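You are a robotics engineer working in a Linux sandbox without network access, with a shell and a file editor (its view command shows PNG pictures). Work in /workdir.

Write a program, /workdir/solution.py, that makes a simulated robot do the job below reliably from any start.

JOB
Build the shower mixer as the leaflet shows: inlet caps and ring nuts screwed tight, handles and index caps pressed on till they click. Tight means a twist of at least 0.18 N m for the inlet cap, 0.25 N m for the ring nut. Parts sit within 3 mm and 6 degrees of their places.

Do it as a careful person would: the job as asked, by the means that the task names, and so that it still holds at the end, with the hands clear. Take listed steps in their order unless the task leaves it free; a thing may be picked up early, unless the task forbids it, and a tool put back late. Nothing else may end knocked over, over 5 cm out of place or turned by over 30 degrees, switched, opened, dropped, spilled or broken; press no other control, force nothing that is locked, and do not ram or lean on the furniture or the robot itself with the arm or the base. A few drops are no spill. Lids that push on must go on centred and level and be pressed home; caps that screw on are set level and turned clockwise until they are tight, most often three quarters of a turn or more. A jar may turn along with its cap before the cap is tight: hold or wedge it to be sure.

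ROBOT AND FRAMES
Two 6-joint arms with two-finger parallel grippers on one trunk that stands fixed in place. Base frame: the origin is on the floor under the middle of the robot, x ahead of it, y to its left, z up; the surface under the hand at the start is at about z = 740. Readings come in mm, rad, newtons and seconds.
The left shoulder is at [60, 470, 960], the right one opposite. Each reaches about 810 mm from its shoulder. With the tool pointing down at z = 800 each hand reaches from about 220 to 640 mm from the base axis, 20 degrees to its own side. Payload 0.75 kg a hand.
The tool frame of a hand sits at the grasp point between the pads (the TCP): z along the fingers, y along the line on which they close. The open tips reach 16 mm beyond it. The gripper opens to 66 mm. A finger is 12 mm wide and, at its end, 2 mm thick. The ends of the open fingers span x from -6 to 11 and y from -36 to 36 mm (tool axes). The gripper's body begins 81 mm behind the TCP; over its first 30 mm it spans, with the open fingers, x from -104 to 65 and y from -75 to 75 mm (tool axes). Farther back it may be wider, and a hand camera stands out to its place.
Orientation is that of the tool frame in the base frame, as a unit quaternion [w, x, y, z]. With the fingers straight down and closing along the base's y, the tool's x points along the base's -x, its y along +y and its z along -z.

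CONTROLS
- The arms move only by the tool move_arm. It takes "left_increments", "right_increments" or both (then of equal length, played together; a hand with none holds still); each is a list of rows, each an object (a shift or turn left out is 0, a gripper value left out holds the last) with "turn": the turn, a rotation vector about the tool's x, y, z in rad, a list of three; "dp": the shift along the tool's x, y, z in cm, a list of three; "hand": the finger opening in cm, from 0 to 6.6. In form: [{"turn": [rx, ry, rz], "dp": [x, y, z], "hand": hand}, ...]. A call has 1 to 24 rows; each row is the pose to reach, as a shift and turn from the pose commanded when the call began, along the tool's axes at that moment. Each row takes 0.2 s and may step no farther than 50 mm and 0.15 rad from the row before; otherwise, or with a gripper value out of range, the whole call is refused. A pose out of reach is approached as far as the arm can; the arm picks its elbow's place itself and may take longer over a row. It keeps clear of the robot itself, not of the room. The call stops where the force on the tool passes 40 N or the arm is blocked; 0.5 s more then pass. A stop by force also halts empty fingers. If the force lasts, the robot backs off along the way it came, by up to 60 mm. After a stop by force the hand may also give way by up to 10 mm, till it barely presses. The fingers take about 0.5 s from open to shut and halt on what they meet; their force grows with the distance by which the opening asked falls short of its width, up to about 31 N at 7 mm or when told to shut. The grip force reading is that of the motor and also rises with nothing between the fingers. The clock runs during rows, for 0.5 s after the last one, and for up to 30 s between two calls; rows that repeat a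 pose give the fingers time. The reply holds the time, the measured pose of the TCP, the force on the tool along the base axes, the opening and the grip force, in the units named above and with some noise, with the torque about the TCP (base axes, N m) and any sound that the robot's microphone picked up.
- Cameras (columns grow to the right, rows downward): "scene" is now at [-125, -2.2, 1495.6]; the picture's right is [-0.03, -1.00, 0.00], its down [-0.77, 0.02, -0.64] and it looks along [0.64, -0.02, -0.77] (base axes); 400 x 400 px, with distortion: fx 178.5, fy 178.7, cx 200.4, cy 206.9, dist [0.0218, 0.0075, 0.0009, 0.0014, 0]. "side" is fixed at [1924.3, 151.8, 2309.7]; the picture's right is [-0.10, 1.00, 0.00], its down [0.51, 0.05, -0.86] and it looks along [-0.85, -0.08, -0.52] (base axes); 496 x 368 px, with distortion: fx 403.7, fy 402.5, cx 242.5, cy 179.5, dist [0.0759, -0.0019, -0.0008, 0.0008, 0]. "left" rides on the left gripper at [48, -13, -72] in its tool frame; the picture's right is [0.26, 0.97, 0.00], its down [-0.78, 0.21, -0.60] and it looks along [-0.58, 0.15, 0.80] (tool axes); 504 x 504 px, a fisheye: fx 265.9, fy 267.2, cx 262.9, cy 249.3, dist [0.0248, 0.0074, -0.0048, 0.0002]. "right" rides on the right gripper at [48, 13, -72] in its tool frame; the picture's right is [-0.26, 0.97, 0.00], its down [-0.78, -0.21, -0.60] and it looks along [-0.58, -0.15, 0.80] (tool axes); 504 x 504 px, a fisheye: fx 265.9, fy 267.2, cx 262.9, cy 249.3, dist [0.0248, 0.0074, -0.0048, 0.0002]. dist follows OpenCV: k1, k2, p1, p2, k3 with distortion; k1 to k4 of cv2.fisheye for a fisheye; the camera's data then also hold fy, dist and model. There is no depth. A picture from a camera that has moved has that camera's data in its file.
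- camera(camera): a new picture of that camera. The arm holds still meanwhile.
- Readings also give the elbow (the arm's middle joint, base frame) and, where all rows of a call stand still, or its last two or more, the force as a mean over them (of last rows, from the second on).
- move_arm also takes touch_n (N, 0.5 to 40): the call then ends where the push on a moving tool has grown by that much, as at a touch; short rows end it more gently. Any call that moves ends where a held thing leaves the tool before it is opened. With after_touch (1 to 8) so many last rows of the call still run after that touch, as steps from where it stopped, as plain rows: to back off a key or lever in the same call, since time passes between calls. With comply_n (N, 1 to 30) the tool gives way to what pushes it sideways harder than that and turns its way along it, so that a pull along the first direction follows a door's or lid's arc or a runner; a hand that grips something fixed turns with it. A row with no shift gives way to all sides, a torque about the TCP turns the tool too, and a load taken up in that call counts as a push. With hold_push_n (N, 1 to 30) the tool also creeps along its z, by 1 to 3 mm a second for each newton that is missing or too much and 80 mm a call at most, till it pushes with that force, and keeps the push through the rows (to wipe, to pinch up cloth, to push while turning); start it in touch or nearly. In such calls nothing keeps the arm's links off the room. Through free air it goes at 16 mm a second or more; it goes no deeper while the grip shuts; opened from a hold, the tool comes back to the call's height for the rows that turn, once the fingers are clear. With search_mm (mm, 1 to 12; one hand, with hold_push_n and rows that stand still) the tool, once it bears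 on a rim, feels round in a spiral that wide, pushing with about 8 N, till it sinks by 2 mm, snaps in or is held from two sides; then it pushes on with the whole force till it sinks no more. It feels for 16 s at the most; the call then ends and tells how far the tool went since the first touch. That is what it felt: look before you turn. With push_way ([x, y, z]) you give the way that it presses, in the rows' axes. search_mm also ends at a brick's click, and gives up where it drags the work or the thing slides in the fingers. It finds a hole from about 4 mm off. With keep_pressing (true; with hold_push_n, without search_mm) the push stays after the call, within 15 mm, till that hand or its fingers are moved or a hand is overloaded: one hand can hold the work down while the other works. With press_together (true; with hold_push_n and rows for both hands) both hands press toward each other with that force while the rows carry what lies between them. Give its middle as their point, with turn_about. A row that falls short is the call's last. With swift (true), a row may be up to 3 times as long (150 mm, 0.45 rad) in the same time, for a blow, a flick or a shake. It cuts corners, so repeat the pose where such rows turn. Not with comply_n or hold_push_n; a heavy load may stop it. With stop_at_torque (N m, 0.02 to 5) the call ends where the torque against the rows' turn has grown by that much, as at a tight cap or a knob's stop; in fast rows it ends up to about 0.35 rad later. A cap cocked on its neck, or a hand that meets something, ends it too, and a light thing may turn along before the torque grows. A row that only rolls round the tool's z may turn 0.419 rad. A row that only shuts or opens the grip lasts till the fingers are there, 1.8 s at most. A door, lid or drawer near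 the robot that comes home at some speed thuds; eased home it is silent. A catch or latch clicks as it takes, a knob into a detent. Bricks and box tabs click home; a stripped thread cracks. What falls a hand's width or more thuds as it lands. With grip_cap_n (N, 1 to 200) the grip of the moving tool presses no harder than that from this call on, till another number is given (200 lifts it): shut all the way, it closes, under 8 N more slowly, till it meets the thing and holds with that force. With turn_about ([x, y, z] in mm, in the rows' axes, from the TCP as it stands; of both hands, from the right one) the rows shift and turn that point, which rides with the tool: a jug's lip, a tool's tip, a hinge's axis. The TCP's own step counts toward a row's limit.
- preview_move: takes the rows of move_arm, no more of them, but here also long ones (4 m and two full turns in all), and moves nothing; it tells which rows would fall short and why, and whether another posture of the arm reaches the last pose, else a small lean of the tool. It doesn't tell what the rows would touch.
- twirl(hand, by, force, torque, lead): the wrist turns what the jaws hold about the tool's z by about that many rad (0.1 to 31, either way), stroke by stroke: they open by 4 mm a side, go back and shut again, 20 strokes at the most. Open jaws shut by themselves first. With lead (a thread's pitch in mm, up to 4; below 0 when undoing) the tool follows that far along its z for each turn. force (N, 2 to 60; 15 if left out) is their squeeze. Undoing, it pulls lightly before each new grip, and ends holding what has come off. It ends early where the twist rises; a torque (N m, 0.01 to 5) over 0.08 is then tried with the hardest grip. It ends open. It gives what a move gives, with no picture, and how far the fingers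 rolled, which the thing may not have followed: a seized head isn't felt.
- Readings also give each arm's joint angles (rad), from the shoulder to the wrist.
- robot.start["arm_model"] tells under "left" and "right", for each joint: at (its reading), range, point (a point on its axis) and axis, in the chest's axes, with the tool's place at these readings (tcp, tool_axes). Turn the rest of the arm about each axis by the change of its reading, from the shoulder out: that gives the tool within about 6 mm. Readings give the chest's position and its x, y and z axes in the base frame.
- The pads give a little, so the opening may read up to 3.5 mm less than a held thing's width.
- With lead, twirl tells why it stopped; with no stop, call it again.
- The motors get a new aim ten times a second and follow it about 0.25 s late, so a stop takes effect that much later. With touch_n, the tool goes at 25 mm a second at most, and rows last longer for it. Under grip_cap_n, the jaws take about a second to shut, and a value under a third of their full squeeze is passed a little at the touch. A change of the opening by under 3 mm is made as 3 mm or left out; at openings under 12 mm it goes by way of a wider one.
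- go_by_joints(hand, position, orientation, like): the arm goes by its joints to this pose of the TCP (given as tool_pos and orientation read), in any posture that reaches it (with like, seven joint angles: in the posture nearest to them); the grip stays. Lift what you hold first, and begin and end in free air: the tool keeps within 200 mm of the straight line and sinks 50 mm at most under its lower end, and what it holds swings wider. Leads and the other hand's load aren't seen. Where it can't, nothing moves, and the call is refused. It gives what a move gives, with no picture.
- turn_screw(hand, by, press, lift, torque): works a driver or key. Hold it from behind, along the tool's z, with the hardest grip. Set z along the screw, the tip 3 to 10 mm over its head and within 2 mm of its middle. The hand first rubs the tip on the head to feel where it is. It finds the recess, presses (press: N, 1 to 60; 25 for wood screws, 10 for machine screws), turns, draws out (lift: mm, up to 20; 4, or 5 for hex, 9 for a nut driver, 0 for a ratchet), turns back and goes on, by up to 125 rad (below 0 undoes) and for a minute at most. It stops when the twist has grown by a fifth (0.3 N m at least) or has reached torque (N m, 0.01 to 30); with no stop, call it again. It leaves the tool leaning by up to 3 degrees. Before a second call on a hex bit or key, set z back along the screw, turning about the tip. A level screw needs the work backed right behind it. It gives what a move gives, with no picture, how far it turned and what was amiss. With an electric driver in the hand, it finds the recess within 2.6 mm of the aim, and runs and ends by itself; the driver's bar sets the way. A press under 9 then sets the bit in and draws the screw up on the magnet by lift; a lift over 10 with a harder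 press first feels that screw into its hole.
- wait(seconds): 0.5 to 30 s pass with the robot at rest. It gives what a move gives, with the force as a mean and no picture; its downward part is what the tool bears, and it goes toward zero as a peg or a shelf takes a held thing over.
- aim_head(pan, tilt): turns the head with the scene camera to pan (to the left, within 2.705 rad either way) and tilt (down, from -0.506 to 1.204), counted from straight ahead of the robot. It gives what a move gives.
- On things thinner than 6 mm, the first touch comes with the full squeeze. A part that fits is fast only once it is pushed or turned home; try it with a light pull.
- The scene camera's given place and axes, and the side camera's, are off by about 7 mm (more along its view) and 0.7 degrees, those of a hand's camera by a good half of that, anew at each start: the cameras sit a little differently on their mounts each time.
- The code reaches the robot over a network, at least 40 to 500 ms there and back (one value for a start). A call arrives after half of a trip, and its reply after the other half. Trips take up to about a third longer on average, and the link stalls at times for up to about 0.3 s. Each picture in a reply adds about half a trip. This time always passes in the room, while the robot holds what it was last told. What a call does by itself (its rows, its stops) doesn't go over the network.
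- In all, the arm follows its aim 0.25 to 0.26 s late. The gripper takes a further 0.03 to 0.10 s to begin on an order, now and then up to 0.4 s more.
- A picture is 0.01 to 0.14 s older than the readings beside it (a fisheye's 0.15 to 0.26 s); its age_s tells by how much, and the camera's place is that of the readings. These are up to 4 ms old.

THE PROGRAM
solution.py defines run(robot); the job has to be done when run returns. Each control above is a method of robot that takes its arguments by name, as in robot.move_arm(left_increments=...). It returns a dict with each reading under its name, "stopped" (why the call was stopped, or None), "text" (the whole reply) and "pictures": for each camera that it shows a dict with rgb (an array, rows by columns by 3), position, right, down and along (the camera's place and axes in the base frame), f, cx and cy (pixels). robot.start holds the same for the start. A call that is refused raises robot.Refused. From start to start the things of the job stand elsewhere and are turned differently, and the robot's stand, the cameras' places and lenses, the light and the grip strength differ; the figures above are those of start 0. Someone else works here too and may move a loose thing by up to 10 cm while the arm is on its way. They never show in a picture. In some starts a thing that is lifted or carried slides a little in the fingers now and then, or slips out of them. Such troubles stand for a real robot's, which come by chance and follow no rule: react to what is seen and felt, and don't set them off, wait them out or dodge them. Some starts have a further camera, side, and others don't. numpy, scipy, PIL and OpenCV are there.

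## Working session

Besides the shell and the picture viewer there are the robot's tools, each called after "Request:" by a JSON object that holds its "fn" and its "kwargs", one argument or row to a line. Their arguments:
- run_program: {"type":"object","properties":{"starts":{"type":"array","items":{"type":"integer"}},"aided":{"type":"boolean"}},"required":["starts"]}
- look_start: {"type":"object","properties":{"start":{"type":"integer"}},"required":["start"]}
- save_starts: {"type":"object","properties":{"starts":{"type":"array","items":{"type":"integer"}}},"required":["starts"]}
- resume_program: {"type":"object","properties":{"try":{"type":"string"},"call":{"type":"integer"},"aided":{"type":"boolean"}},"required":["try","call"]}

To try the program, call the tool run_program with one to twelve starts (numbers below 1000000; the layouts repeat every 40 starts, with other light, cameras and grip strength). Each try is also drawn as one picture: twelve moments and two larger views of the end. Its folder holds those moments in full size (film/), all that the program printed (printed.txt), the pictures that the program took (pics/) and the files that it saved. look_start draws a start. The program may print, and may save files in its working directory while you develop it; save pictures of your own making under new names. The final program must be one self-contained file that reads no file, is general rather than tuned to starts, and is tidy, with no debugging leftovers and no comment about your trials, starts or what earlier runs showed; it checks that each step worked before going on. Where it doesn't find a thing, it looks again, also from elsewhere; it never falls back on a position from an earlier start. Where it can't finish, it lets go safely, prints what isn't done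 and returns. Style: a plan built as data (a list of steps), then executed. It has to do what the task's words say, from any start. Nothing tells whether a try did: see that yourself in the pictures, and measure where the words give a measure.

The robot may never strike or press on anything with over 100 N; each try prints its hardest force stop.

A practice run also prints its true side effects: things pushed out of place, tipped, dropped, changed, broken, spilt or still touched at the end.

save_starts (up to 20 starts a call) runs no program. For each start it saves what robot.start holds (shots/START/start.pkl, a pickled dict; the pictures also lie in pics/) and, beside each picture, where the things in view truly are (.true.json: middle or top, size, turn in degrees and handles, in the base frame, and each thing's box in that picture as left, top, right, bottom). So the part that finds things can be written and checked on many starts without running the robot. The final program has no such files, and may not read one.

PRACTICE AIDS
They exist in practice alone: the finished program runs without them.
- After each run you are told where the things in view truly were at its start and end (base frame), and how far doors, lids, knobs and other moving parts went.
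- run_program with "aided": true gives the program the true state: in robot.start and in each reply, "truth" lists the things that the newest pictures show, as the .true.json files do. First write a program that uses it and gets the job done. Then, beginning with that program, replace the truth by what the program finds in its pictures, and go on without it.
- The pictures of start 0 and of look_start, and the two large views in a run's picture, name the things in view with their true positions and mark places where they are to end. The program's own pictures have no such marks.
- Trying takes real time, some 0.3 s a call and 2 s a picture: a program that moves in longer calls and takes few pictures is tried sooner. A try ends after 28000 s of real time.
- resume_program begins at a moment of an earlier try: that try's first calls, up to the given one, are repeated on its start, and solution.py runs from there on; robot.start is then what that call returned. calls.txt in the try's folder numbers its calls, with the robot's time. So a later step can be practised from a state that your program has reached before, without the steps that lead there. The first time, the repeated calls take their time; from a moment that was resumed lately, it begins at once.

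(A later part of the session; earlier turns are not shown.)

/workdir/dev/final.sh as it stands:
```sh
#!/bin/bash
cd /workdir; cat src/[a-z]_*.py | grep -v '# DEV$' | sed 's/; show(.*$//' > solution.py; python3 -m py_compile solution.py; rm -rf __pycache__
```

```bash
cd /workdir; grep -E "TROUBLE|astray 2" runs/036_*/log.txt | cut -c1-220; python3 dev/st.py 036; dev/final.sh; python3 dev/lint.py; wc solution.py; cp -r src dev/src_036; cp solution.py dev/final_036.py; sed -n 1,280p solution.py
```

```text
runs/036_start265/log.txt:232 TROUBLE the left arm was stopped: stopped in row 5 (left hand): the held thing left the tool; the commanded pose is now the measured one TRUE off [ -0.1 -93.5] z [33. 54.] tilt 0 yaw -115.0 
runs/036_start272/log.txt:338 TROUBLE the left arm was stopped: stopped in row 6 (left hand): the held thing left the tool; the commanded pose is now the measured one TRUE off [281.1 388.3] z [ 4. 65.] tilt 0 yaw 143.0 b
mixer body 103.33333333333333
mesh straine t 50 mates [24] part [0.58 0.65 0.78] held [0.6  0.69 0.87] body [0.48 0.5  0.6 ] settle 1.2 hz [0.76 1.44 3.18] hs [0.82 0.89 0.94]
inlet cap t 202 mates [24] part [0.59 0.64 0.7 ] held [0.11 0.28 0.67] body [0.47 0.53 0.6 ] settle 1.9 hz [-1.79  0.61  5.31] hs [0.52 0.57 0.77]
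cartridge t 53 mates [24] part [0.54 0.6  0.68] held [0.31 0.46 0.61] body [0.48 0.52 0.59] settle 1.4 hz [0.12 0.65 2.49] hs [0.35 0.53 0.73]
ring nut t 207 mates [24] part [0.63 0.67 0.72] held [0.29 0.41 0.65] body [0.47 0.52 0.59] settle 2.1 hz [-3.36  0.71  4.86] hs [0.32 0.48 0.64]
chrome sleev t 58 mates [24] part [0.59 0.64 0.68] held [0.5  0.54 0.58] body [0.46 0.54 0.59] settle 1.0 hz [-0.79  0.52  1.05] hs [0.55 0.59 0.64]
cover plate t 84 mates [12] part [0.63 0.7  0.83] held [0.58 0.62 0.67] body [0.44 0.48 0.54] settle 1.8 hz [-0.25  0.24  0.89] hs [0.82 0.83 0.86]
handle t 60 mates [23  1] part [0.76 0.77 0.81] held [0.66 0.75 0.81] body [0.46 0.52 0.57] settle 1.1 hz [-0.1   0.81  2.27] hs [0.87 0.9  1.  ]
index cap t 53 mates [24] part [0.64 0.72 0.8 ] held [0.41 0.55 0.69] body [0.46 0.49 0.56] settle 1.1 hz [-1.2  -0.04  1.93] hs [0.58 0.62 0.68]
unused in draw_near {'step', 'attempt'}
 1924 12096 91530 solution.py
"""Builds the shower mixer of the leaflet with two arms.

The body is first drawn to where both hands reach it from straight above. Each part is then found with
a hand camera by fitting its outline, carried over, set on and, where it has to be, screwed tight or
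pressed till it clicks. PLAN, at the end of this file, lists the steps. Lengths are in mm."""

import math
import re
from collections import namedtuple
from contextlib import suppress
from functools import cached_property

import cv2
import numpy as np
from scipy.spatial import ConvexHull
from scipy.spatial.transform import Rotation

# ---------------------------------------------------------------- geometry

EX, EY, EZ = np.eye(3)


def rot(v):
    return cv2.Rodrigues(np.asarray(v, float))[0]


def rotvec(R):
    w = np.array([R[2, 1] - R[1, 2], R[0, 2] - R[2, 0], R[1, 0] - R[0, 1]]) / 2
    s, c = np.linalg.norm(w), (np.trace(R) - 1) / 2
    if c < -0.99:
        return cv2.Rodrigues(np.ascontiguousarray(R))[0].ravel()
    return w * (math.atan2(s, c) / s if s > 1e-12 else 1.0)


def norm(v):
    return np.linalg.norm(v, axis=-1)


def unit(v):
    v = np.asarray(v, float)
    return v / (norm(v)[..., None] + 1e-12)


def dot(a, b):
    return (a * b).sum(-1)


def wrap(a):
    return (a + math.pi) % (2 * math.pi) - math.pi


def ramp(value, low, high):
    return np.clip((value - low) / (high - low), 0, 1)


def square_grid(xs, ys):
    """The points of a level grid as rows, y running fastest."""
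    return np.stack(np.meshgrid(xs, ys, [0.0], indexing="ij"), -1).reshape(-1, 3)


def nearest_rotation(M):
    u, _, v = np.linalg.svd(M)
    return u @ v


def quat_matrix(q):
    q = unit(q)
    return rot(unit(q[1:]) * 2 * math.atan2(norm(q[1:]), q[0]))


def turn_between(a, b):
    """The smallest rotation that takes direction a to direction b."""
    c = np.cross(a, b)
    return rot(unit(c) * math.atan2(norm(c), a @ b))


def pose(R=None, p=(0, 0, 0)):
    T = np.eye(4)
    if R is not None:
        T[:3, :3] = R
    T[:3, 3] = p
    return T


def flat_pose(x, y, z, yaw=0.0):
    return pose(rot(EZ * yaw), (x, y, z))


def direction(heading):
    return np.array([math.cos(heading), math.sin(heading), 0.0])


def yaw_of(T):
    return math.atan2(T[1, 0], T[0, 0])


def upright(T, about=(0, 0, 0)):
    """A pose stood straight up, with one of its points kept in place."""
    R = rot(EZ * yaw_of(T))
    return pose(R, apply(T, about) - R @ about)


def levelled(T):
    """A pose stood straight up, unless it plainly leans."""
    return upright(T) if T[2, 2] > 0.998 else T


def inv(T):
    return pose(T[:3, :3].T, -T[:3, :3].T @ T[:3, 3])


def apply(T, X):
    return np.asarray(X, float) @ T[:3, :3].T + T[:3, 3]


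def nudge(d):
    """The pose made of a shift d[:3] and a rotation vector d[3:]."""
    return pose(rot(d[3:]), d[:3])


def twist(T):
    return np.r_[T[:3, 3], rotvec(T[:3, :3])]


def moved(T, shift):
    return pose(T[:3, :3], T[:3, 3] + shift)


def sample(image, uv):
    """Bilinear samples of an image at an array of pixel places."""
    flat = np.asarray(uv, np.float32).reshape(-1, 2)
    n = len(flat)
    flat = np.vstack([flat, np.zeros((-n % 512 + 512, 2), np.float32)]).reshape(-1, 512, 2)
    out = cv2.remap(image, flat, None, cv2.INTER_LINEAR, borderMode=cv2.BORDER_REPLICATE)
    return out.reshape(-1, *image.shape[2:])[:n].reshape(uv.shape[:-1] + image.shape[2:])


# ---------------------------------------------------------------- shapes

GREY, BRASS, RED, BLUE, CHROME, DARK, BORE, GLARE = range(8)
TINT = np.array([[0, 0, 0], [.65, .1, -.75], [.82, -.41, -.41], [-.7, -.05, .75], [0, 0, 0], [0, 0, 0],
                 [.65, .1, -.75], [0, 0, 0]])


class Shape:
    """A rigid thing as samples along its edges and as solids that hide what is behind them: upright
    rods, and blocks with round windows.

    An edge sample is a point on the core of a rounded edge, with its tangent, the normals of the
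    two faces that meet there, the radius of the rounding, its stuff, and how well it shows as an
    outline and as a crease."""

    def __init__(self):
        self.edges = np.zeros((0, 17))
        self.rods, self.blocks, self.windows = [], [], []

    def add(self, core, tangent, n1, n2, radius, stuff, outline, crease, kind=0):
        rows = np.zeros((len(core), 17))
        rows[:, 0:3], rows[:, 3:6], rows[:, 6:9], rows[:, 9:12] = core, tangent, n1, n2
        rows[:, 12:17] = radius, stuff, outline, crease, kind
        self.edges = np.vstack([self.edges, rows])

    def line(self, a, b, n1, n2, radius, stuff, outline, crease, kind=0, step=2.5):
        a, b = np.array(a, float), np.array(b, float)
        n = max(2, int(norm(b - a) / step))
        core = a + np.outer((np.arange(n) + .5) / n, b - a)
        self.add(core, unit(b - a), n1, n2, radius, stuff, outline, crease, kind)

    def ring(self, at, r, z, face, side, radius, stuff, outline, crease, kind=0):
        """A circular edge between a face looking up (+1) or down and a wall looking out (+1) or in."""
        n = int(np.clip(r * 3.5, 24, 64))
        a = np.arange(n) * 2 * math.pi / n
        out = np.c_[np.cos(a), np.sin(a), np.zeros(n)]
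        core = np.array([at[0], at[1], z - face * radius]) + out * (r - side * radius)
        self.add(core, np.cross(EZ, out), EZ * face, out * side, radius, stuff, outline, crease, kind)

    def rod(self, at, r, z0, z1, stuff, fillet=0.0, top=0.5, sides=1.0, foot=1.0, seam=0.0):
        self.rods.append((at[0], at[1], r, z0, z1, stuff))
        self.ring(at, r, z1, 1, 1, fillet, stuff, 1.0 if top else 0.0, top)
        if foot:
            self.ring(at, r, z0, -1, 1, min(fillet, 0.5), stuff, foot, 0)
        if seam:
            self.ring(at, r, z0, 1, 1, 0, stuff, 0, seam)
        if sides and z1 - z0 > 3:
            for way in (1, -1):
                self.line((*at, z0 + 1), (*at, z1 - 1), EX, EX, r, stuff, sides, 0, way, 1.5)

    def hole(self, at, r, z, fillet, stuff, weight):
        self.ring(at, r, z, 1, -1, fillet, stuff, weight, weight, 2)

    def block(self, lo, hi, stuff, fillet=0.0, outline=1.0, crease=0.0, foot=1.0):
        lo, hi = np.array(lo, float), np.array(hi, float)
        self.blocks.append((*lo, *hi, stuff))
        ends = {-1: lo + fillet, 1: hi - fillet}
        for k in range(3):
            i, j = (k + 1) % 3, (k + 2) % 3
            for si in (-1, 1):
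                for sj in (-1, 1):
                    a, b = ends[-1].copy(), ends[1].copy()
                    a[i], a[j] = b[i], b[j] = ends[si][i], ends[sj][j]
                    low = (i == 2 and si < 0) or (j == 2 and sj < 0)
                    if b[k] - a[k] > 6:
                        self.line(a, b, np.eye(3)[i] * si, np.eye(3)[j] * sj, fillet, stuff,
                                  outline * (foot if low else 1), 0 if low else crease, step=3.5)

    def patch(self, x0, x1, y0, y1, z, stuff, weight):
        corners = [(x0, y0, z), (x1, y0, z), (x1, y1, z), (x0, y1, z)]
        for k in range(4):
            a, b = np.array(corners[k]), np.array(corners[(k + 1) % 4])
            self.line(a, b, EZ, np.cross(unit(b - a), EZ), 0, stuff, weight, weight, 3, 2.0)

    def joined(self, other, at):
        """This shape with another one standing at a place in its frame."""
        s = Shape()
        rows = other.edges.copy()
        rows[:, :3] += at
        s.edges = np.vstack([self.edges, rows])
        s.rods = self.rods + [(x + at[0], y + at[1], r, z0 + at[2], z1 + at[2], stuff)
                              for x, y, r, z0, z1, stuff in other.rods]
        s.blocks = self.blocks + [(*(np.array(b[:3]) + at), *(np.array(b[3:6]) + at), b[6]) for b in other.blocks]
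        return s

    def cast(self, eye, rays):
        """How far each ray from the eye goes till it meets a solid, and that solid's stuff."""
        depths, stuffs = [np.full((len(rays), 1), 1e6)], [-1]
        d = np.where(np.abs(rays) < 1e-9, 1e-9, rays)
        if self.rods:
            x, y, r, z0, z1, stuff = np.array(self.rods).T
            ox, oy = eye[0] - x, eye[1] - y
            a = (d[:, 0] ** 2 + d[:, 1] ** 2)[:, None]
            b = d[:, :1] * ox + d[:, 1:2] * oy
            disc = b * b - a * (ox * ox + oy * oy - r * r)
            root = np.sqrt(np.maximum(disc, 0))
            t0, t1 = (z0 - eye[2]) / d[:, 2:], (z1 - eye[2]) / d[:, 2:]
            near = np.maximum((-b - root) / a, np.minimum(t0, t1))
            far = np.minimum((-b + root) / a, np.maximum(t0, t1))
            depths.append(np.where((disc > 0) & (near < far) & (near > 0), near, 2e6))
            stuffs += list(stuff)
        if self.blocks:
            B = np.array(self.blocks)
            t0, t1 = (B[:, :3] - eye) / d[:, None], (B[:, 3:6] - eye) / d[:, None]
            near, far = np.minimum(t0, t1).max(2), np.maximum(t0, t1).min(2)
            hit = (near < far) & (near > 0)
            for *at, r in self.windows:
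                hit &= np.maximum(*(norm(eye[:2] + t[..., None] * d[:, None, :2] - at) for t in (near, far))) > r
            depths.append(np.where(hit, near, 2e6))
            stuffs += list(B[:, 6])
        depths = np.hstack(depths)
        return depths.min(1), np.array(stuffs, int)[depths.argmin(1)]

    def contour(self, eye):
        """The edges that show from the eye: points, outward normals, weights, stuff inside and outside."""
        E = self.edges
        core, tangent, n1, n2 = E[:, 0:3], E[:, 3:6], E[:, 6:9], E[:, 9:12]
        radius, stuff, outline, crease, kind = E[:, 12:17].T
        v = unit(eye - core)
        across = unit(np.cross(tangent, v))
        f1, f2 = dot(n1, v), dot(n2, v)
        wall = np.abs(kind) == 1
        rim = ((f1 > 0) != (f2 > 0)) & (kind != 3) | wall
        both = (f1 > 0) & ((f2 > 0) | (kind == 3)) & ~wall
        out = across * np.where(wall, kind, np.sign(dot(across, np.where(rim[:, None], n1 + n2, n2))))[:, None]
        lean = (radius / norm(eye - core))[:, None]
        X = core + radius[:, None] * np.where(rim[:, None], out * np.sqrt(1 - lean ** 2) + v * lean, unit(n1 + n2))
        weight = np.where(rim, outline, np.where(both, crease, 0))
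        keep = weight > 0
        X, out, weight, stuff, kind, rim = X[keep], out[keep], weight[keep], stuff[keep], kind[keep], rim[keep]
        reach = norm(X - eye)
        probe = X + out * np.where(rim & (kind < 2), 1.5, 0)[:, None]
        depth, behind = self.cast(eye, unit(probe - eye))
        seen = depth > reach - 1.2
        behind = np.where(kind < 2, np.where(rim, behind, stuff), np.where((kind == 2) & (stuff == BRASS), BORE, GREY))
        return X[seen], out[seen], weight[seen], stuff[seen].astype(int), behind[seen].astype(int)


# ---------------------------------------------------------------- pictures

Fit = namedtuple("Fit", "pose info support count")
```

Request:
{"fn": "run_program", "kwargs": {
  "starts": [280,281,282,283,284,285,286,287,288,289,290,291]
}}

```text
start 280: the program ran to its end; ended at 1483 s after 891 calls; force stops 0; side effects: none; picture: runs/037_start280/film.png
truly, at the start (base frame, mm): mixer body middle [488.0, 41.0, 769.0], turned -54.0 degrees; mesh strainer middle [460.0, 429.0, 755.0], turned -93.0 degrees; red cartridge middle [560.0, 350.0, 774.0], turned -161.0 degrees; chrome sleeve middle [545.0, -200.0, 762.0], turned -100.0 degrees; mesh strainer middle [457.0, 374.0, 755.0], turned -93.0 degrees; blue cartridge middle [510.0, 342.0, 774.0], turned -180.0 degrees; chrome sleeve middle [516.0, -362.0, 762.0], turned -100.0 degrees; cover plate middle [612.0, -295.0, 749.0], turned -100.0 degrees; inlet cap middle [454.0, 319.0, 754.0], turned -93.0 degrees; ring nut middle [618.0, 380.0, 752.0], turned -93.0 degrees; red handle middle [462.0, -228.0, 759.0], turned -100.0 degrees; red index cap middle [444.0, -166.0, 749.0], turned -100.0 degrees; inlet cap middle [451.0, 257.0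, 754.0], turned -93.0 degrees; ring nut middle [613.0, 290.0, 752.0], turned -93.0 degrees; blue handle middle [447.0, -307.0, 759.0], turned -100.0 degrees; blue index cap middle [410.0, -359.0, 749.0], turned -100.0 degrees
truly, at the end (base frame, mm): mixer body middle [304.0, 25.0, 769.0], turned -31.0 degrees; red cartridge middle [268.0, 46.0, 800.0], turned 149.0 degrees; chrome sleeve middle [269.0, 47.0, 794.0], turned -63.0 degrees; blue cartridge middle [341.0, 3.0, 800.0], turned 135.0 degrees; chrome sleeve middle [341.0, 4.0, 794.0], turned -54.0 degrees; cover plate middle [305.0, 26.0, 797.0], turned -31.0 degrees; inlet cap middle [328.0, 65.0, 783.0], turned -157.0 degrees; ring nut middle [341.0, 3.0, 795.0], turned -177.0 degrees; red handle middle [268.0, 46.0, 829.0], turned -64.0 degrees; red index cap middle [268.0, 46.0, 845.0], turned -71.0 degrees; inlet cap middle [281.0, -16.0, 783.0], turned -158.0 degrees; ring nut middle [268.0, 46.0, 795.0], turned 175.0 degrees; blue handle middle [341.0, 3.0, 829.0], turned -64.0 degrees; blue index cap middle [341.0, 3.0, 845.0], turned -59.0 degrees; trim tray middle [527.0, -282.0, 746.0], turned -100.0 degrees; cartridge tray middle [541.0, 339.0, 746.0], turned -93.0 degrees
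mesh strainer: the mesh strainer is no longer where it was
The mixer is built.

start 281: the program ran to its end; ended at 1638 s after 932 calls; force stops 0; side effects: none; picture: runs/037_start281/film.png
truly, at the start (base frame, mm): mixer body middle [455.0, 31.0, 769.0], turned 68.0 degrees; mesh strainer middle [460.0, 421.0, 755.0], turned -89.0 degrees; red cartridge middle [534.0, 349.0, 774.0], turned -138.0 degrees; chrome sleeve middle [551.0, -176.0, 762.0], turned -89.0 degrees; mesh strainer middle [461.0, 366.0, 755.0], turned -89.0 degrees; blue cartridge middle [543.0, 304.0, 774.0], turned 70.0 degrees; chrome sleeve middle [554.0, -340.0, 762.0], turned -89.0 degrees; cover plate middle [635.0, -257.0, 749.0], turned -89.0 degrees; inlet cap middle [462.0, 311.0, 754.0], turned -89.0 degrees; ring nut middle [621.0, 385.0, 752.0], turned -89.0 degrees; red handle middle [475.0, -219.0, 759.0], turned -89.0 degrees; red index cap middle [446.0, -162.0, 749.0], turned -89.0 degrees; inlet cap middle [464.0, 249.0, 754.0], turned -89.0 degrees; ring nut middle [623.0, 295.0, 752.0], turned -89.0 degrees; blue handle middle [476.0, -299.0, 759.0], turned -89.0 degrees; blue index cap middle [449.0, -358.0, 749.0], turned -89.0 degrees
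truly, at the end (base frame, mm): mixer body middle [308.0, 7.0, 769.0], turned 97.0 degrees; red cartridge middle [313.0, -34.0, 800.0], turned 174.0 degrees; chrome sleeve middle [303.0, 49.0, 794.0], turned -54.0 degrees; blue cartridge middle [303.0, 48.0, 800.0], turned 30.0 degrees; chrome sleeve middle [313.0, -34.0, 794.0], turned -42.0 degrees; cover plate middle [308.0, 8.0, 797.0], turned -83.0 degrees; inlet cap middle [261.0, 1.0, 783.0], turned -169.0 degrees; ring nut middle [303.0, 49.0, 795.0], turned -173.0 degrees; red handle middle [313.0, -34.0, 829.0], turned -60.0 degrees; red index cap middle [313.0, -34.0, 845.0], turned -69.0 degrees; inlet cap middle [355.0, 13.0, 783.0], turned -147.0 degrees; ring nut middle [313.0, -35.0, 795.0], turned -170.0 degrees; blue handle middle [303.0, 48.0, 829.0], turned -45.0 degrees; blue index cap middle [303.0, 48.0, 845.0], turned -40.0 degrees; cartridge tray middle [547.0, 338.0, 746.0], turned -89.0 degrees; trim tray middle [547.0, -258.0, 746.0], turned -89.0 degrees
The mixer is built.

start 282: the program ran to its end; ended at 1439 s after 945 calls; force stops 0; side effects: none; picture: runs/037_start282/film.png
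truly, at the start (base frame, mm): mixer body middle [538.0, -12.0, 769.0], turned -123.0 degrees; mesh strainer middle [465.0, 365.0, 755.0], turned -90.0 degrees; red cartridge middle [529.0, 321.0, 774.0], turned 142.0 degrees; chrome sleeve middle [530.0, -222.0, 762.0], turned -92.0 degrees; mesh strainer middle [465.0, 310.0, 755.0], turned -90.0 degrees; blue cartridge middle [571.0, 224.0, 774.0], turned 37.0 degrees; chrome sleeve middle [525.0, -386.0, 762.0], turned -92.0 degrees; cover plate middle [610.0, -306.0, 749.0], turned -92.0 degrees; inlet cap middle [465.0, 255.0, 754.0], turned -90.0 degrees; ring nut middle [625.0, 325.0, 752.0], turned -90.0 degrees; red handle middle [452.0, -261.0, 759.0], turned -92.0 degrees; red index cap middle [425.0, -203.0, 749.0], turned -92.0 degrees; inlet cap middle [465.0, 193.0, 754.0], turned -90.0 degrees; ring nut middle [625.0, 235.0, 752.0], turned -90.0 degrees; blue handle middle [449.0, -341.0, 759.0], turned -92.0 degrees; blue index cap middle [420.0, -399.0, 749.0], turned -92.0 degrees
truly, at the end (base frame, mm): mixer body middle [312.0, 22.0, 769.0], turned -109.0 degrees; red cartridge middle [326.0, 61.0, 800.0], turned 104.0 degrees; chrome sleeve middle [326.0, 62.0, 794.0], turned -56.0 degrees; blue cartridge middle [298.0, -18.0, 800.0], turned -5.0 degrees; chrome sleeve middle [299.0, -18.0, 794.0], turned -40.0 degrees; cover plate middle [312.0, 22.0, 797.0], turned -109.0 degrees; inlet cap middle [356.0, 6.0, 783.0], turned -161.0 degrees; ring nut middle [326.0, 61.0, 795.0], turned -168.0 degrees; red handle middle [326.0, 61.0, 829.0], turned -55.0 degrees; red index cap middle [326.0, 61.0, 845.0], turned -64.0 degrees; inlet cap middle [268.0, 37.0, 783.0], turned -157.0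 degrees; ring nut middle [298.0, -18.0, 795.0], turned 161.0 degrees; blue handle middle [298.0, -18.0, 829.0], turned -45.0 degrees; blue index cap middle [298.0, -18.0, 845.0], turned -40.0 degrees; trim tray middle [522.0, -303.0, 746.0], turned -92.0 degrees; cartridge tray middle [550.0, 280.0, 746.0], turned -90.0 degrees
ring nut: the left arm was stopped: stopped in row 7 (left hand): the held thing left the tool; the commanded pose is now the measured one
The mixer is built.

start 283: the program ran to its end; ended at 1693 s after 914 calls; force stops 0; side effects: none; picture: runs/037_start283/film.png
truly, at the start (base frame, mm): mixer body middle [565.0, -39.0, 769.0], turned 154.0 degrees; mesh strainer middle [465.0, 365.0, 755.0], turned -90.0 degrees; red cartridge middle [539.0, 284.0, 774.0], turned 75.0 degrees; chrome sleeve middle [536.0, -230.0, 762.0], turned -94.0 degrees; mesh strainer middle [465.0, 310.0, 755.0], turned -90.0 degrees; blue cartridge middle [511.0, 240.0, 774.0], turned 160.0 degrees; chrome sleeve middle [526.0, -393.0, 762.0], turned -94.0 degrees; cover plate middle [614.0, -317.0, 749.0], turned -94.0 degrees; inlet cap middle [465.0, 255.0, 754.0], turned -90.0 degrees; ring nut middle [625.0, 325.0, 752.0], turned -90.0 degrees; red handle middle [457.0, -267.0, 759.0], turned -94.0 degrees; red index cap middle [432.0, -207.0, 749.0], turned -94.0 degrees; inlet cap middle [465.0, 193.0, 754.0], turned -90.0 degrees; ring nut middle [625.0, 235.0, 752.0], turned -90.0 degrees; blue handle middle [452.0, -347.0, 759.0], turned -94.0 degrees; blue index cap middle [420.0, -403.0, 749.0], turned -94.0 degrees
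truly, at the end (base frame, mm): mixer body middle [303.0, 13.0, 769.0], turned 163.0 degrees; red cartridge middle [344.0, 0.0, 800.0], turned 38.0 degrees; chrome sleeve middle [344.0, 1.0, 794.0], turned -61.0 degrees; blue cartridge middle [263.0, 24.0, 800.0], turned 120.0 degrees; chrome sleeve middle [263.0, 25.0, 794.0], turned -35.0 degrees; cover plate middle [303.0, 13.0, 797.0], turned 164.0 degrees; inlet cap middle [290.0, -32.0, 783.0], turned -159.0 degrees; ring nut middle [263.0, 25.0, 795.0], turned -175.0 degrees; red handle middle [344.0, 0.0, 829.0], turned -62.0 degrees; red index cap middle [344.0, 0.0, 845.0], turned -69.0 degrees; inlet cap middle [317.0, 58.0, 783.0], turned -152.0 degrees; ring nut middle [344.0, 1.0, 795.0], turned -158.0 degrees; blue handle middle [263.0, 24.0, 829.0], turned -43.0 degrees; blue index cap middle [263.0, 24.0, 845.0], turned -37.0 degrees; trim tray middle [526.0, -311.0, 746.0], turned -94.0 degrees; cartridge tray middle [550.0, 280.0, 746.0], turned -90.0 degrees
The mixer is built.

start 284: the program ran to its end; ended at 1681 s after 933 calls; force stops 0; side effects: none; picture: runs/037_start284/film.png
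truly, at the start (base frame, mm): mixer body middle [494.0, 4.0, 769.0], turned -2.0 degrees; mesh strainer middle [466.0, 414.0, 755.0], turned -90.0 degrees; red cartridge middle [567.0, 327.0, 774.0], turned -44.0 degrees; chrome sleeve middle [542.0, -207.0, 762.0], turned -87.0 degrees; mesh strainer middle [466.0, 359.0, 755.0], turned -90.0 degrees; blue cartridge middle [534.0, 373.0, 774.0], turned -35.0 degrees; chrome sleeve middle [551.0, -371.0, 762.0], turned -87.0 degrees; cover plate middle [630.0, -284.0, 749.0], turned -87.0 degrees; inlet cap middle [466.0, 304.0, 754.0], turned -90.0 degrees; ring nut middle [626.0, 374.0, 752.0], turned -90.0 degrees; red handle middle [468.0, -253.0, 759.0], turned -87.0 degrees; red index cap middle [436.0, -197.0, 749.0], turned -87.0 degrees; inlet cap middle [465.0, 242.0, 754.0], turned -90.0 degrees; ring nut middle [626.0, 284.0, 752.0], turned -90.0 degrees; blue handle middle [472.0, -333.0, 759.0], turned -87.0 degrees; blue index cap middle [448.0, -393.0, 749.0], turned -87.0 degrees
truly, at the end (base frame, mm): mixer body middle [296.0, 20.0, 769.0], turned 0.0 degrees; mesh strainer middle [296.0, -27.0, 779.0], turned -152.0 degrees; red cartridge middle [254.0, 20.0, 800.0], turned -96.0 degrees; chrome sleeve middle [254.0, 19.0, 794.0], turned -47.0 degrees; blue cartridge middle [338.0, 19.0, 800.0], turned -82.0 degrees; chrome sleeve middle [338.0, 19.0, 794.0], turned -39.0 degrees; cover plate middle [296.0, 19.0, 797.0], turned 180.0 degrees; inlet cap middle [296.0, 67.0, 783.0], turned 141.0 degrees; ring nut middle [254.0, 20.0, 795.0], turned 179.0 degrees; red handle middle [254.0, 20.0, 829.0], turned -41.0 degrees; red index cap middle [254.0, 20.0, 845.0], turned -54.0 degrees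; inlet cap middle [296.0, -27.0, 783.0], turned -156.0 degrees; ring nut middle [338.0, 20.0, 795.0], turned -144.0 degrees; blue handle middle [338.0, 19.0, 829.0], turned -45.0 degrees; blue index cap middle [338.0, 19.0, 845.0], turned -39.0 degrees; trim tray middle [542.0, -289.0, 746.0], turned -87.0 degrees
inlet cap: the inlet cap is no longer where it was
The mixer is built.

start 285: the program ran to its end; ended at 1498 s after 926 calls; force stops 0; side effects: none; picture: runs/037_start285/film.png
truly, at the start (base frame, mm): mixer body middle [562.0, 49.0, 769.0], turned -102.0 degrees; mesh strainer middle [457.0, 412.0, 755.0], turned -91.0 degrees; red cartridge middle [521.0, 370.0, 774.0], turned -64.0 degrees; chrome sleeve middle [536.0, -173.0, 762.0], turned -94.0 degrees; mesh strainer middle [457.0, 357.0, 755.0], turned -91.0 degrees; blue cartridge middle [526.0, 324.0, 774.0], turned -85.0 degrees; chrome sleeve middle [524.0, -337.0, 762.0], turned -94.0 degrees; cover plate middle [613.0, -261.0, 749.0], turned -94.0 degrees; inlet cap middle [456.0, 302.0, 754.0], turned -91.0 degrees; ring nut middle [617.0, 370.0, 752.0], turned -91.0 degrees; red handle middle [456.0, -210.0, 759.0], turned -94.0 degrees; red index cap middle [433.0, -150.0, 749.0], turned -94.0 degrees; inlet cap middle [455.0, 240.0, 754.0], turned -91.0 degrees; ring nut middle [616.0, 280.0, 752.0], turned -91.0 degrees; blue handle middle [450.0, -289.0, 759.0], turned -94.0 degrees; blue index cap middle [418.0, -345.0, 749.0], turned -94.0 degrees
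truly, at the end (base frame, mm): mixer body middle [325.0, 17.0, 769.0], turned -64.0 degrees; red cartridge middle [306.0, 55.0, 800.0], turned -110.0 degrees; chrome sleeve middle [344.0, -20.0, 794.0], turned -70.0 degrees; blue cartridge middle [343.0, -21.0, 800.0], turned -129.0 degrees; chrome sleeve middle [306.0, 55.0, 794.0], turned -46.0 degrees; cover plate middle [325.0, 19.0, 797.0], turned -64.0 degrees; inlet cap middle [367.0, 38.0, 783.0], turned -149.0 degrees; ring nut middle [343.0, -21.0, 795.0], turned 142.0 degrees; red handle middle [306.0, 55.0, 829.0], turned -61.0 degrees; red index cap middle [306.0, 55.0, 845.0], turned -72.0 degrees; inlet cap middle [282.0, -4.0, 783.0], turned -139.0 degrees; ring nut middle [306.0, 55.0, 795.0], turned -165.0 degrees; blue handle middle [343.0, -21.0, 829.0], turned -61.0 degrees; blue index cap middle [343.0, -21.0, 845.0], turned -55.0 degrees; cartridge tray middle [541.0, 326.0, 746.0], turned -91.0 degrees; trim tray middle [525.0, -255.0, 746.0], turned -94.0 degrees
ring nut: the left arm was stopped: stopped in row 6 (left hand): the held thing left the tool; the commanded pose is now the measured one
The mixer is built.

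start 286: the program ran to its end; ended at 1703 s after 956 calls; force stops 0; side effects: none; picture: runs/037_start286/film.png
truly, at the start (base frame, mm): mixer body middle [558.0, 3.0, 769.0], turned -82.0 degrees; mesh strainer middle [465.0, 415.0, 755.0], turned -90.0 degrees; red cartridge middle [524.0, 336.0, 774.0], turned 39.0 degrees; chrome sleeve middle [541.0, -188.0, 762.0], turned -94.0 degrees; mesh strainer middle [465.0, 360.0, 755.0], turned -90.0 degrees; blue cartridge middle [507.0, 275.0, 774.0], turned -174.0 degrees; chrome sleeve middle [529.0, -352.0, 762.0], turned -94.0 degrees; cover plate middle [618.0, -276.0, 749.0], turned -94.0 degrees; inlet cap middle [465.0, 305.0, 754.0], turned -90.0 degrees; ring nut middle [625.0, 375.0, 752.0], turned -90.0 degrees; red handle middle [461.0, -225.0, 759.0], turned -94.0 degrees; red index cap middle [437.0, -165.0, 749.0], turned -94.0 degrees; inlet cap middle [465.0, 243.0, 754.0], turned -90.0 degrees; ring nut middle [625.0, 285.0, 752.0], turned -90.0 degrees; blue handle middle [455.0, -304.0, 759.0], turned -94.0 degrees; blue index cap middle [423.0, -360.0, 749.0], turned -94.0 degrees
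truly, at the end (base frame, mm): mixer body middle [306.0, 8.0, 769.0], turned -29.0 degrees; red cartridge middle [269.0, 28.0, 800.0], turned -9.0 degrees; chrome sleeve middle [269.0, 28.0, 794.0], turned -57.0 degrees; blue cartridge middle [343.0, -12.0, 800.0], turned 152.0 degrees; chrome sleeve middle [343.0, -12.0, 794.0], turned -50.0 degrees; cover plate middle [307.0, 8.0, 797.0], turned -28.0 degrees; inlet cap middle [328.0, 50.0, 783.0], turned -156.0 degrees; ring nut middle [343.0, -12.0, 795.0], turned -173.0 degrees; red handle middle [269.0, 28.0, 829.0], turned -59.0 degrees; red index cap middle [269.0, 28.0, 845.0], turned -66.0 degrees; inlet cap middle [284.0, -33.0, 783.0], turned -155.0 degrees; ring nut middle [269.0, 28.0, 795.0], turned -154.0 degrees; blue handle middle [343.0, -12.0, 829.0], turned -58.0 degrees; blue index cap middle [343.0, -12.0, 845.0], turned -53.0 degrees; trim tray middle [530.0, -270.0, 746.0], turned -94.0 degrees; cartridge tray middle [550.0, 330.0, 746.0], turned -90.0 degrees
cover plate: the cover plate is no longer where it was
The mixer is built.

start 287: the program ran to its end; ended at 1657 s after 959 calls; force stops 0; side effects: none; picture: runs/037_start287/film.png
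truly, at the start (base frame, mm): mixer body middle [568.0, 65.0, 769.0], turned 18.0 degrees; mesh strainer middle [459.0, 425.0, 755.0], turned -90.0 degrees; red cartridge middle [567.0, 384.0, 774.0], turned -19.0 degrees; chrome sleeve middle [551.0, -167.0, 762.0], turned -92.0 degrees; mesh strainer middle [459.0, 370.0, 755.0], turned -90.0 degrees; blue cartridge middle [547.0, 284.0, 774.0], turned 178.0 degrees; chrome sleeve middle [546.0, -331.0, 762.0], turned -92.0 degrees; cover plate middle [631.0, -251.0, 749.0], turned -92.0 degrees; inlet cap middle [459.0, 315.0, 754.0], turned -90.0 degrees; ring nut middle [619.0, 385.0, 752.0], turned -90.0 degrees; red handle middle [472.0, -206.0, 759.0], turned -92.0 degrees; red index cap middle [446.0, -147.0, 749.0], turned -92.0 degrees; inlet cap middle [458.0, 253.0, 754.0], turned -90.0 degrees; ring nut middle [618.0, 295.0, 752.0], turned -90.0 degrees; blue handle middle [470.0, -286.0, 759.0], turned -92.0 degrees; blue index cap middle [440.0, -343.0, 749.0], turned -92.0 degrees
truly, at the end (base frame, mm): mixer body middle [302.0, 13.0, 769.0], turned 15.0 degrees; red cartridge middle [261.0, 3.0, 800.0], turned -77.0 degrees; chrome sleeve middle [344.0, 24.0, 794.0], turned -64.0 degrees; blue cartridge middle [343.0, 24.0, 800.0], turned 136.0 degrees; chrome sleeve middle [262.0, 2.0, 794.0], turned -42.0 degrees; cover plate middle [304.0, 13.0, 797.0], turned -165.0 degrees; inlet cap middle [314.0, -32.0, 783.0], turned -176.0 degrees; ring nut middle [262.0, 3.0, 795.0], turned 179.0 degrees; red handle middle [261.0, 3.0, 829.0], turned -58.0 degrees; red index cap middle [261.0, 3.0, 845.0], turned -65.0 degrees; inlet cap middle [290.0, 59.0, 783.0], turned -139.0 degrees;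 ring nut middle [343.0, 24.0, 795.0], turned -167.0 degrees; blue handle middle [343.0, 24.0, 829.0], turned -56.0 degrees; blue index cap middle [343.0, 24.0, 845.0], turned -51.0 degrees; cartridge tray middle [544.0, 340.0, 746.0], turned -90.0 degrees; trim tray middle [543.0, -248.0, 746.0], turned -92.0 degrees
The mixer is built.

start 288: the program ran to its end; ended at 1453 s after 891 calls; force stops 0; side effects: none; picture: runs/037_start288/film.png
truly, at the start (base frame, mm): mixer body middle [553.0, -66.0, 769.0], turned 138.0 degrees; red cartridge middle [496.0, 285.0, 774.0], turned -133.0 degrees; chrome sleeve middle [547.0, -273.0, 762.0], turned -93.0 degrees; mesh strainer middle [459.0, 274.0, 755.0], turned -89.0 degrees; blue cartridge middle [556.0, 248.0, 774.0], turned -2.0 degrees; chrome sleeve middle [537.0, -437.0, 762.0], turned -93.0 degrees; cover plate middle [625.0, -360.0, 749.0], turned -93.0 degrees; inlet cap middle [460.0, 219.0, 754.0], turned -89.0 degrees; ring nut middle [619.0, 292.0, 752.0], turned -89.0 degrees; red handle middle [468.0, -311.0, 759.0], turned -93.0 degrees; red index cap middle [443.0, -251.0, 749.0], turned -93.0 degrees; inlet cap middle [461.0, 157.0, 754.0], turned -89.0 degrees; ring nut middle [621.0, 202.0, 752.0], turned -89.0 degrees; blue handle middle [463.0, -391.0, 759.0], turned -93.0 degrees; blue index cap middle [432.0, -447.0, 749.0], turned -93.0 degrees; trim tray middle [537.0, -355.0, 746.0], turned -93.0 degrees
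truly, at the end (base frame, mm): mixer body middle [298.0, 8.0, 769.0], turned 142.0 degrees; red cartridge middle [330.0, -19.0, 800.0], turned -168.0 degrees; chrome sleeve middle [331.0, -18.0, 794.0], turned -55.0 degrees; blue cartridge middle [265.0, 34.0, 800.0], turned -43.0 degrees; chrome sleeve middle [265.0, 34.0, 794.0], turned -29.0 degrees; cover plate middle [299.0, 8.0, 797.0], turned -39.0 degrees; inlet cap middle [327.0, 44.0, 783.0], turned -139.0 degrees; ring nut middle [265.0, 34.0, 795.0], turned -173.0 degrees; red handle middle [330.0, -19.0, 829.0], turned -55.0 degrees; red index cap middle [330.0, -19.0, 845.0], turned -64.0 degrees; inlet cap middle [268.0, -29.0, 783.0], turned -161.0 degrees; ring nut middle [330.0, -19.0, 795.0], turned -159.0 degrees; blue handle middle [265.0, 34.0, 829.0], turned -37.0 degrees; blue index cap middle [265.0, 34.0, 845.0], turned -30.0 degrees; trim tray middle [537.0, -355.0, 746.0], turned -93.0 degrees; cartridge tray middle [545.0, 245.0, 746.0], turned -89.0 degrees
The mixer is built.

start 289: the program ran to its end; ended at 1597 s after 1061 calls; force stops 0; side effects: none; picture: runs/037_start289/film.png
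truly, at the start (base frame, mm): mixer body middle [545.0, 89.0, 769.0], turned -101.0 degrees; red cartridge middle [603.0, 373.0, 774.0], turned -54.0 degrees; chrome sleeve middle [597.0, -146.0, 762.0], turned -88.0 degrees; blue cartridge middle [554.0, 362.0, 774.0], turned 6.0 degrees; chrome sleeve middle [602.0, -310.0, 762.0], turned -88.0 degrees; cover plate middle [682.0, -226.0, 749.0], turned -88.0 degrees; inlet cap middle [494.0, 351.0, 754.0], turned -97.0 degrees; ring nut middle [661.0, 402.0, 752.0], turned -97.0 degrees; red handle middle [521.0, -190.0, 759.0], turned -88.0 degrees; red index cap middle [491.0, -133.0, 749.0], turned -88.0 degrees; inlet cap middle [487.0, 289.0, 754.0], turned -97.0 degrees; ring nut middle [651.0, 313.0, 752.0], turned -97.0 degrees; blue handle middle [523.0, -270.0, 759.0], turned -88.0 degrees; blue index cap middle [497.0, -329.0, 749.0], turned -88.0 degrees; trim tray middle [594.0, -228.0, 746.0], turned -88.0 degrees
truly, at the end (base frame, mm): mixer body middle [306.0, 17.0, 769.0], turned -91.0 degrees; red cartridge middle [306.0, 59.0, 800.0], turned -145.0 degrees; chrome sleeve middle [306.0, -25.0, 794.0], turned -58.0 degrees; blue cartridge middle [305.0, -26.0, 800.0], turned -48.0 degrees; chrome sleeve middle [307.0, 59.0, 794.0], turned -38.0 degrees; cover plate middle [307.0, 18.0, 797.0], turned -91.0 degrees; inlet cap middle [353.0, 16.0, 783.0], turned -176.0 degrees; ring nut middle [305.0, -25.0, 795.0], turned 167.0 degrees; red handle middle [306.0, 59.0, 829.0], turned -54.0 degrees; red index cap middle [306.0, 59.0, 845.0], turned -62.0 degrees; inlet cap middle [259.0, 18.0, 783.0], turned 174.0 degrees; ring nut middle [306.0, 59.0, 795.0], turned -176.0 degrees; blue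 handle middle [305.0, -26.0, 829.0], turned -49.0 degrees; blue index cap middle [305.0, -26.0, 845.0], turned -44.0 degrees; cartridge tray middle [582.0, 366.0, 746.0], turned -97.0 degrees; trim tray middle [594.0, -228.0, 746.0], turned -88.0 degrees
red cartridge: the red cartridge does not go on
The mixer is built.

start 290: the program ran to its end; ended at 1864 s after 953 calls; force stops 0; side effects: none; picture: runs/037_start290/film.png
truly, at the start (base frame, mm): mixer body middle [565.0, 70.0, 769.0], turned 10.0 degrees; mesh strainer middle [464.0, 421.0, 755.0], turned -94.0 degrees; red cartridge middle [513.0, 358.0, 774.0], turned 79.0 degrees; chrome sleeve middle [536.0, -190.0, 762.0], turned -90.0 degrees; mesh strainer middle [460.0, 366.0, 755.0], turned -94.0 degrees; blue cartridge middle [554.0, 281.0, 774.0], turned -109.0 degrees; chrome sleeve middle [537.0, -354.0, 762.0], turned -90.0 degrees; cover plate middle [619.0, -272.0, 749.0], turned -90.0 degrees; inlet cap middle [456.0, 311.0, 754.0], turned -94.0 degrees; ring nut middle [621.0, 370.0, 752.0], turned -94.0 degrees; red handle middle [459.0, -233.0, 759.0], turned -90.0 degrees; red index cap middle [431.0, -175.0, 749.0], turned -90.0 degrees; inlet cap middle [452.0, 249.0, 754.0], turned -94.0 degrees; ring nut middle [614.0, 280.0, 752.0], turned -94.0 degrees; blue handle middle [460.0, -313.0, 759.0], turned -90.0 degrees; blue index cap middle [432.0, -371.0, 749.0], turned -90.0 degrees
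truly, at the end (base frame, mm): mixer body middle [296.0, 12.0, 769.0], turned 8.0 degrees; red cartridge middle [254.0, 6.0, 800.0], turned 27.0 degrees; chrome sleeve middle [337.0, 18.0, 794.0], turned -59.0 degrees; blue cartridge middle [338.0, 17.0, 800.0], turned -148.0 degrees; chrome sleeve middle [254.0, 6.0, 794.0], turned -34.0 degrees; cover plate middle [296.0, 13.0, 797.0], turned -172.0 degrees; inlet cap middle [289.0, 58.0, 783.0], turned -171.0 degrees; ring nut middle [254.0, 6.0, 795.0], turned -126.0 degrees; red handle middle [254.0, 6.0, 829.0], turned -53.0 degrees; red index cap middle [254.0, 6.0, 845.0], turned -60.0 degrees; inlet cap middle [302.0, -35.0, 783.0], turned 127.0 degrees; ring nut middle [337.0, 18.0, 795.0], turned 160.0 degrees; blue handle middle [338.0, 17.0, 829.0], turned -50.0 degrees; blue index cap middle [338.0, 17.0, 845.0], turned -44.0 degrees; trim tray middle [531.0, -272.0, 746.0], turned -90.0 degrees; cartridge tray middle [543.0, 330.0, 746.0], turned -94.0 degrees
cover plate: the right arm was stopped: stopped in row 6 (right hand): the held thing left the tool; the commanded pose is now the measured one
The mixer is built.

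start 291: the program ran to its end; ended at 1713 s after 1004 calls; force stops 0; side effects: none; picture: runs/037_start291/film.png
truly, at the start (base frame, mm): mixer body middle [549.0, 87.0, 769.0], turned 50.0 degrees; mesh strainer middle [515.0, 465.0, 755.0], turned -90.0 degrees; red cartridge middle [575.0, 398.0, 774.0], turned -38.0 degrees; chrome sleeve middle [577.0, -124.0, 762.0], turned -82.0 degrees; mesh strainer middle [515.0, 410.0, 755.0], turned -90.0 degrees; blue cartridge middle [563.0, 321.0, 774.0], turned -112.0 degrees; chrome sleeve middle [600.0, -286.0, 762.0], turned -82.0 degrees; cover plate middle [671.0, -194.0, 749.0], turned -82.0 degrees; inlet cap middle [515.0, 355.0, 754.0], turned -90.0 degrees; ring nut middle [675.0, 425.0, 752.0], turned -90.0 degrees; red handle middle [507.0, -177.0, 759.0], turned -82.0 degrees; red index cap middle [471.0, -123.0, 749.0], turned -82.0 degrees; inlet cap middle [515.0, 293.0, 754.0], turned -90.0 degrees; ring nut middle [675.0, 335.0, 752.0], turned -90.0 degrees; blue handle middle [518.0, -256.0, 759.0], turned -82.0 degrees; blue index cap middle [499.0, -317.0, 749.0], turned -82.0 degrees
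truly, at the end (base frame, mm): mixer body middle [305.0, 2.0, 769.0], turned 35.0 degrees; red cartridge middle [271.0, -23.0, 800.0], turned -100.0 degrees; chrome sleeve middle [340.0, 26.0, 794.0], turned -55.0 degrees; blue cartridge middle [340.0, 26.0, 800.0], turned -156.0 degrees; chrome sleeve middle [272.0, -22.0, 794.0], turned -37.0 degrees; cover plate middle [306.0, 3.0, 797.0], turned -145.0 degrees; inlet cap middle [278.0, 40.0, 783.0], turned 139.0 degrees; ring nut middle [340.0, 26.0, 795.0], turned -169.0 degrees; red handle middle [271.0, -23.0, 829.0], turned -50.0 degrees; red index cap middle [271.0, -23.0, 845.0], turned -58.0 degrees; inlet cap middle [332.0, -37.0, 783.0], turned 178.0 degrees; ring nut middle [271.0, -23.0, 795.0], turned -178.0 degrees; blue handle middle [340.0, 26.0, 829.0], turned -46.0 degrees; blue index cap middle [340.0, 26.0, 845.0], turned -41.0 degrees; cartridge tray middle [600.0, 380.0, 746.0], turned -90.0 degrees; trim tray middle [584.0, -206.0, 746.0], turned -82.0 degrees
mesh strainer: the mesh strainer is no longer where it was
inlet cap: the left arm was stopped: stopped in row 9 (left hand): the held thing left the tool; the commanded pose is now the measured one
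The mixer is built.
```

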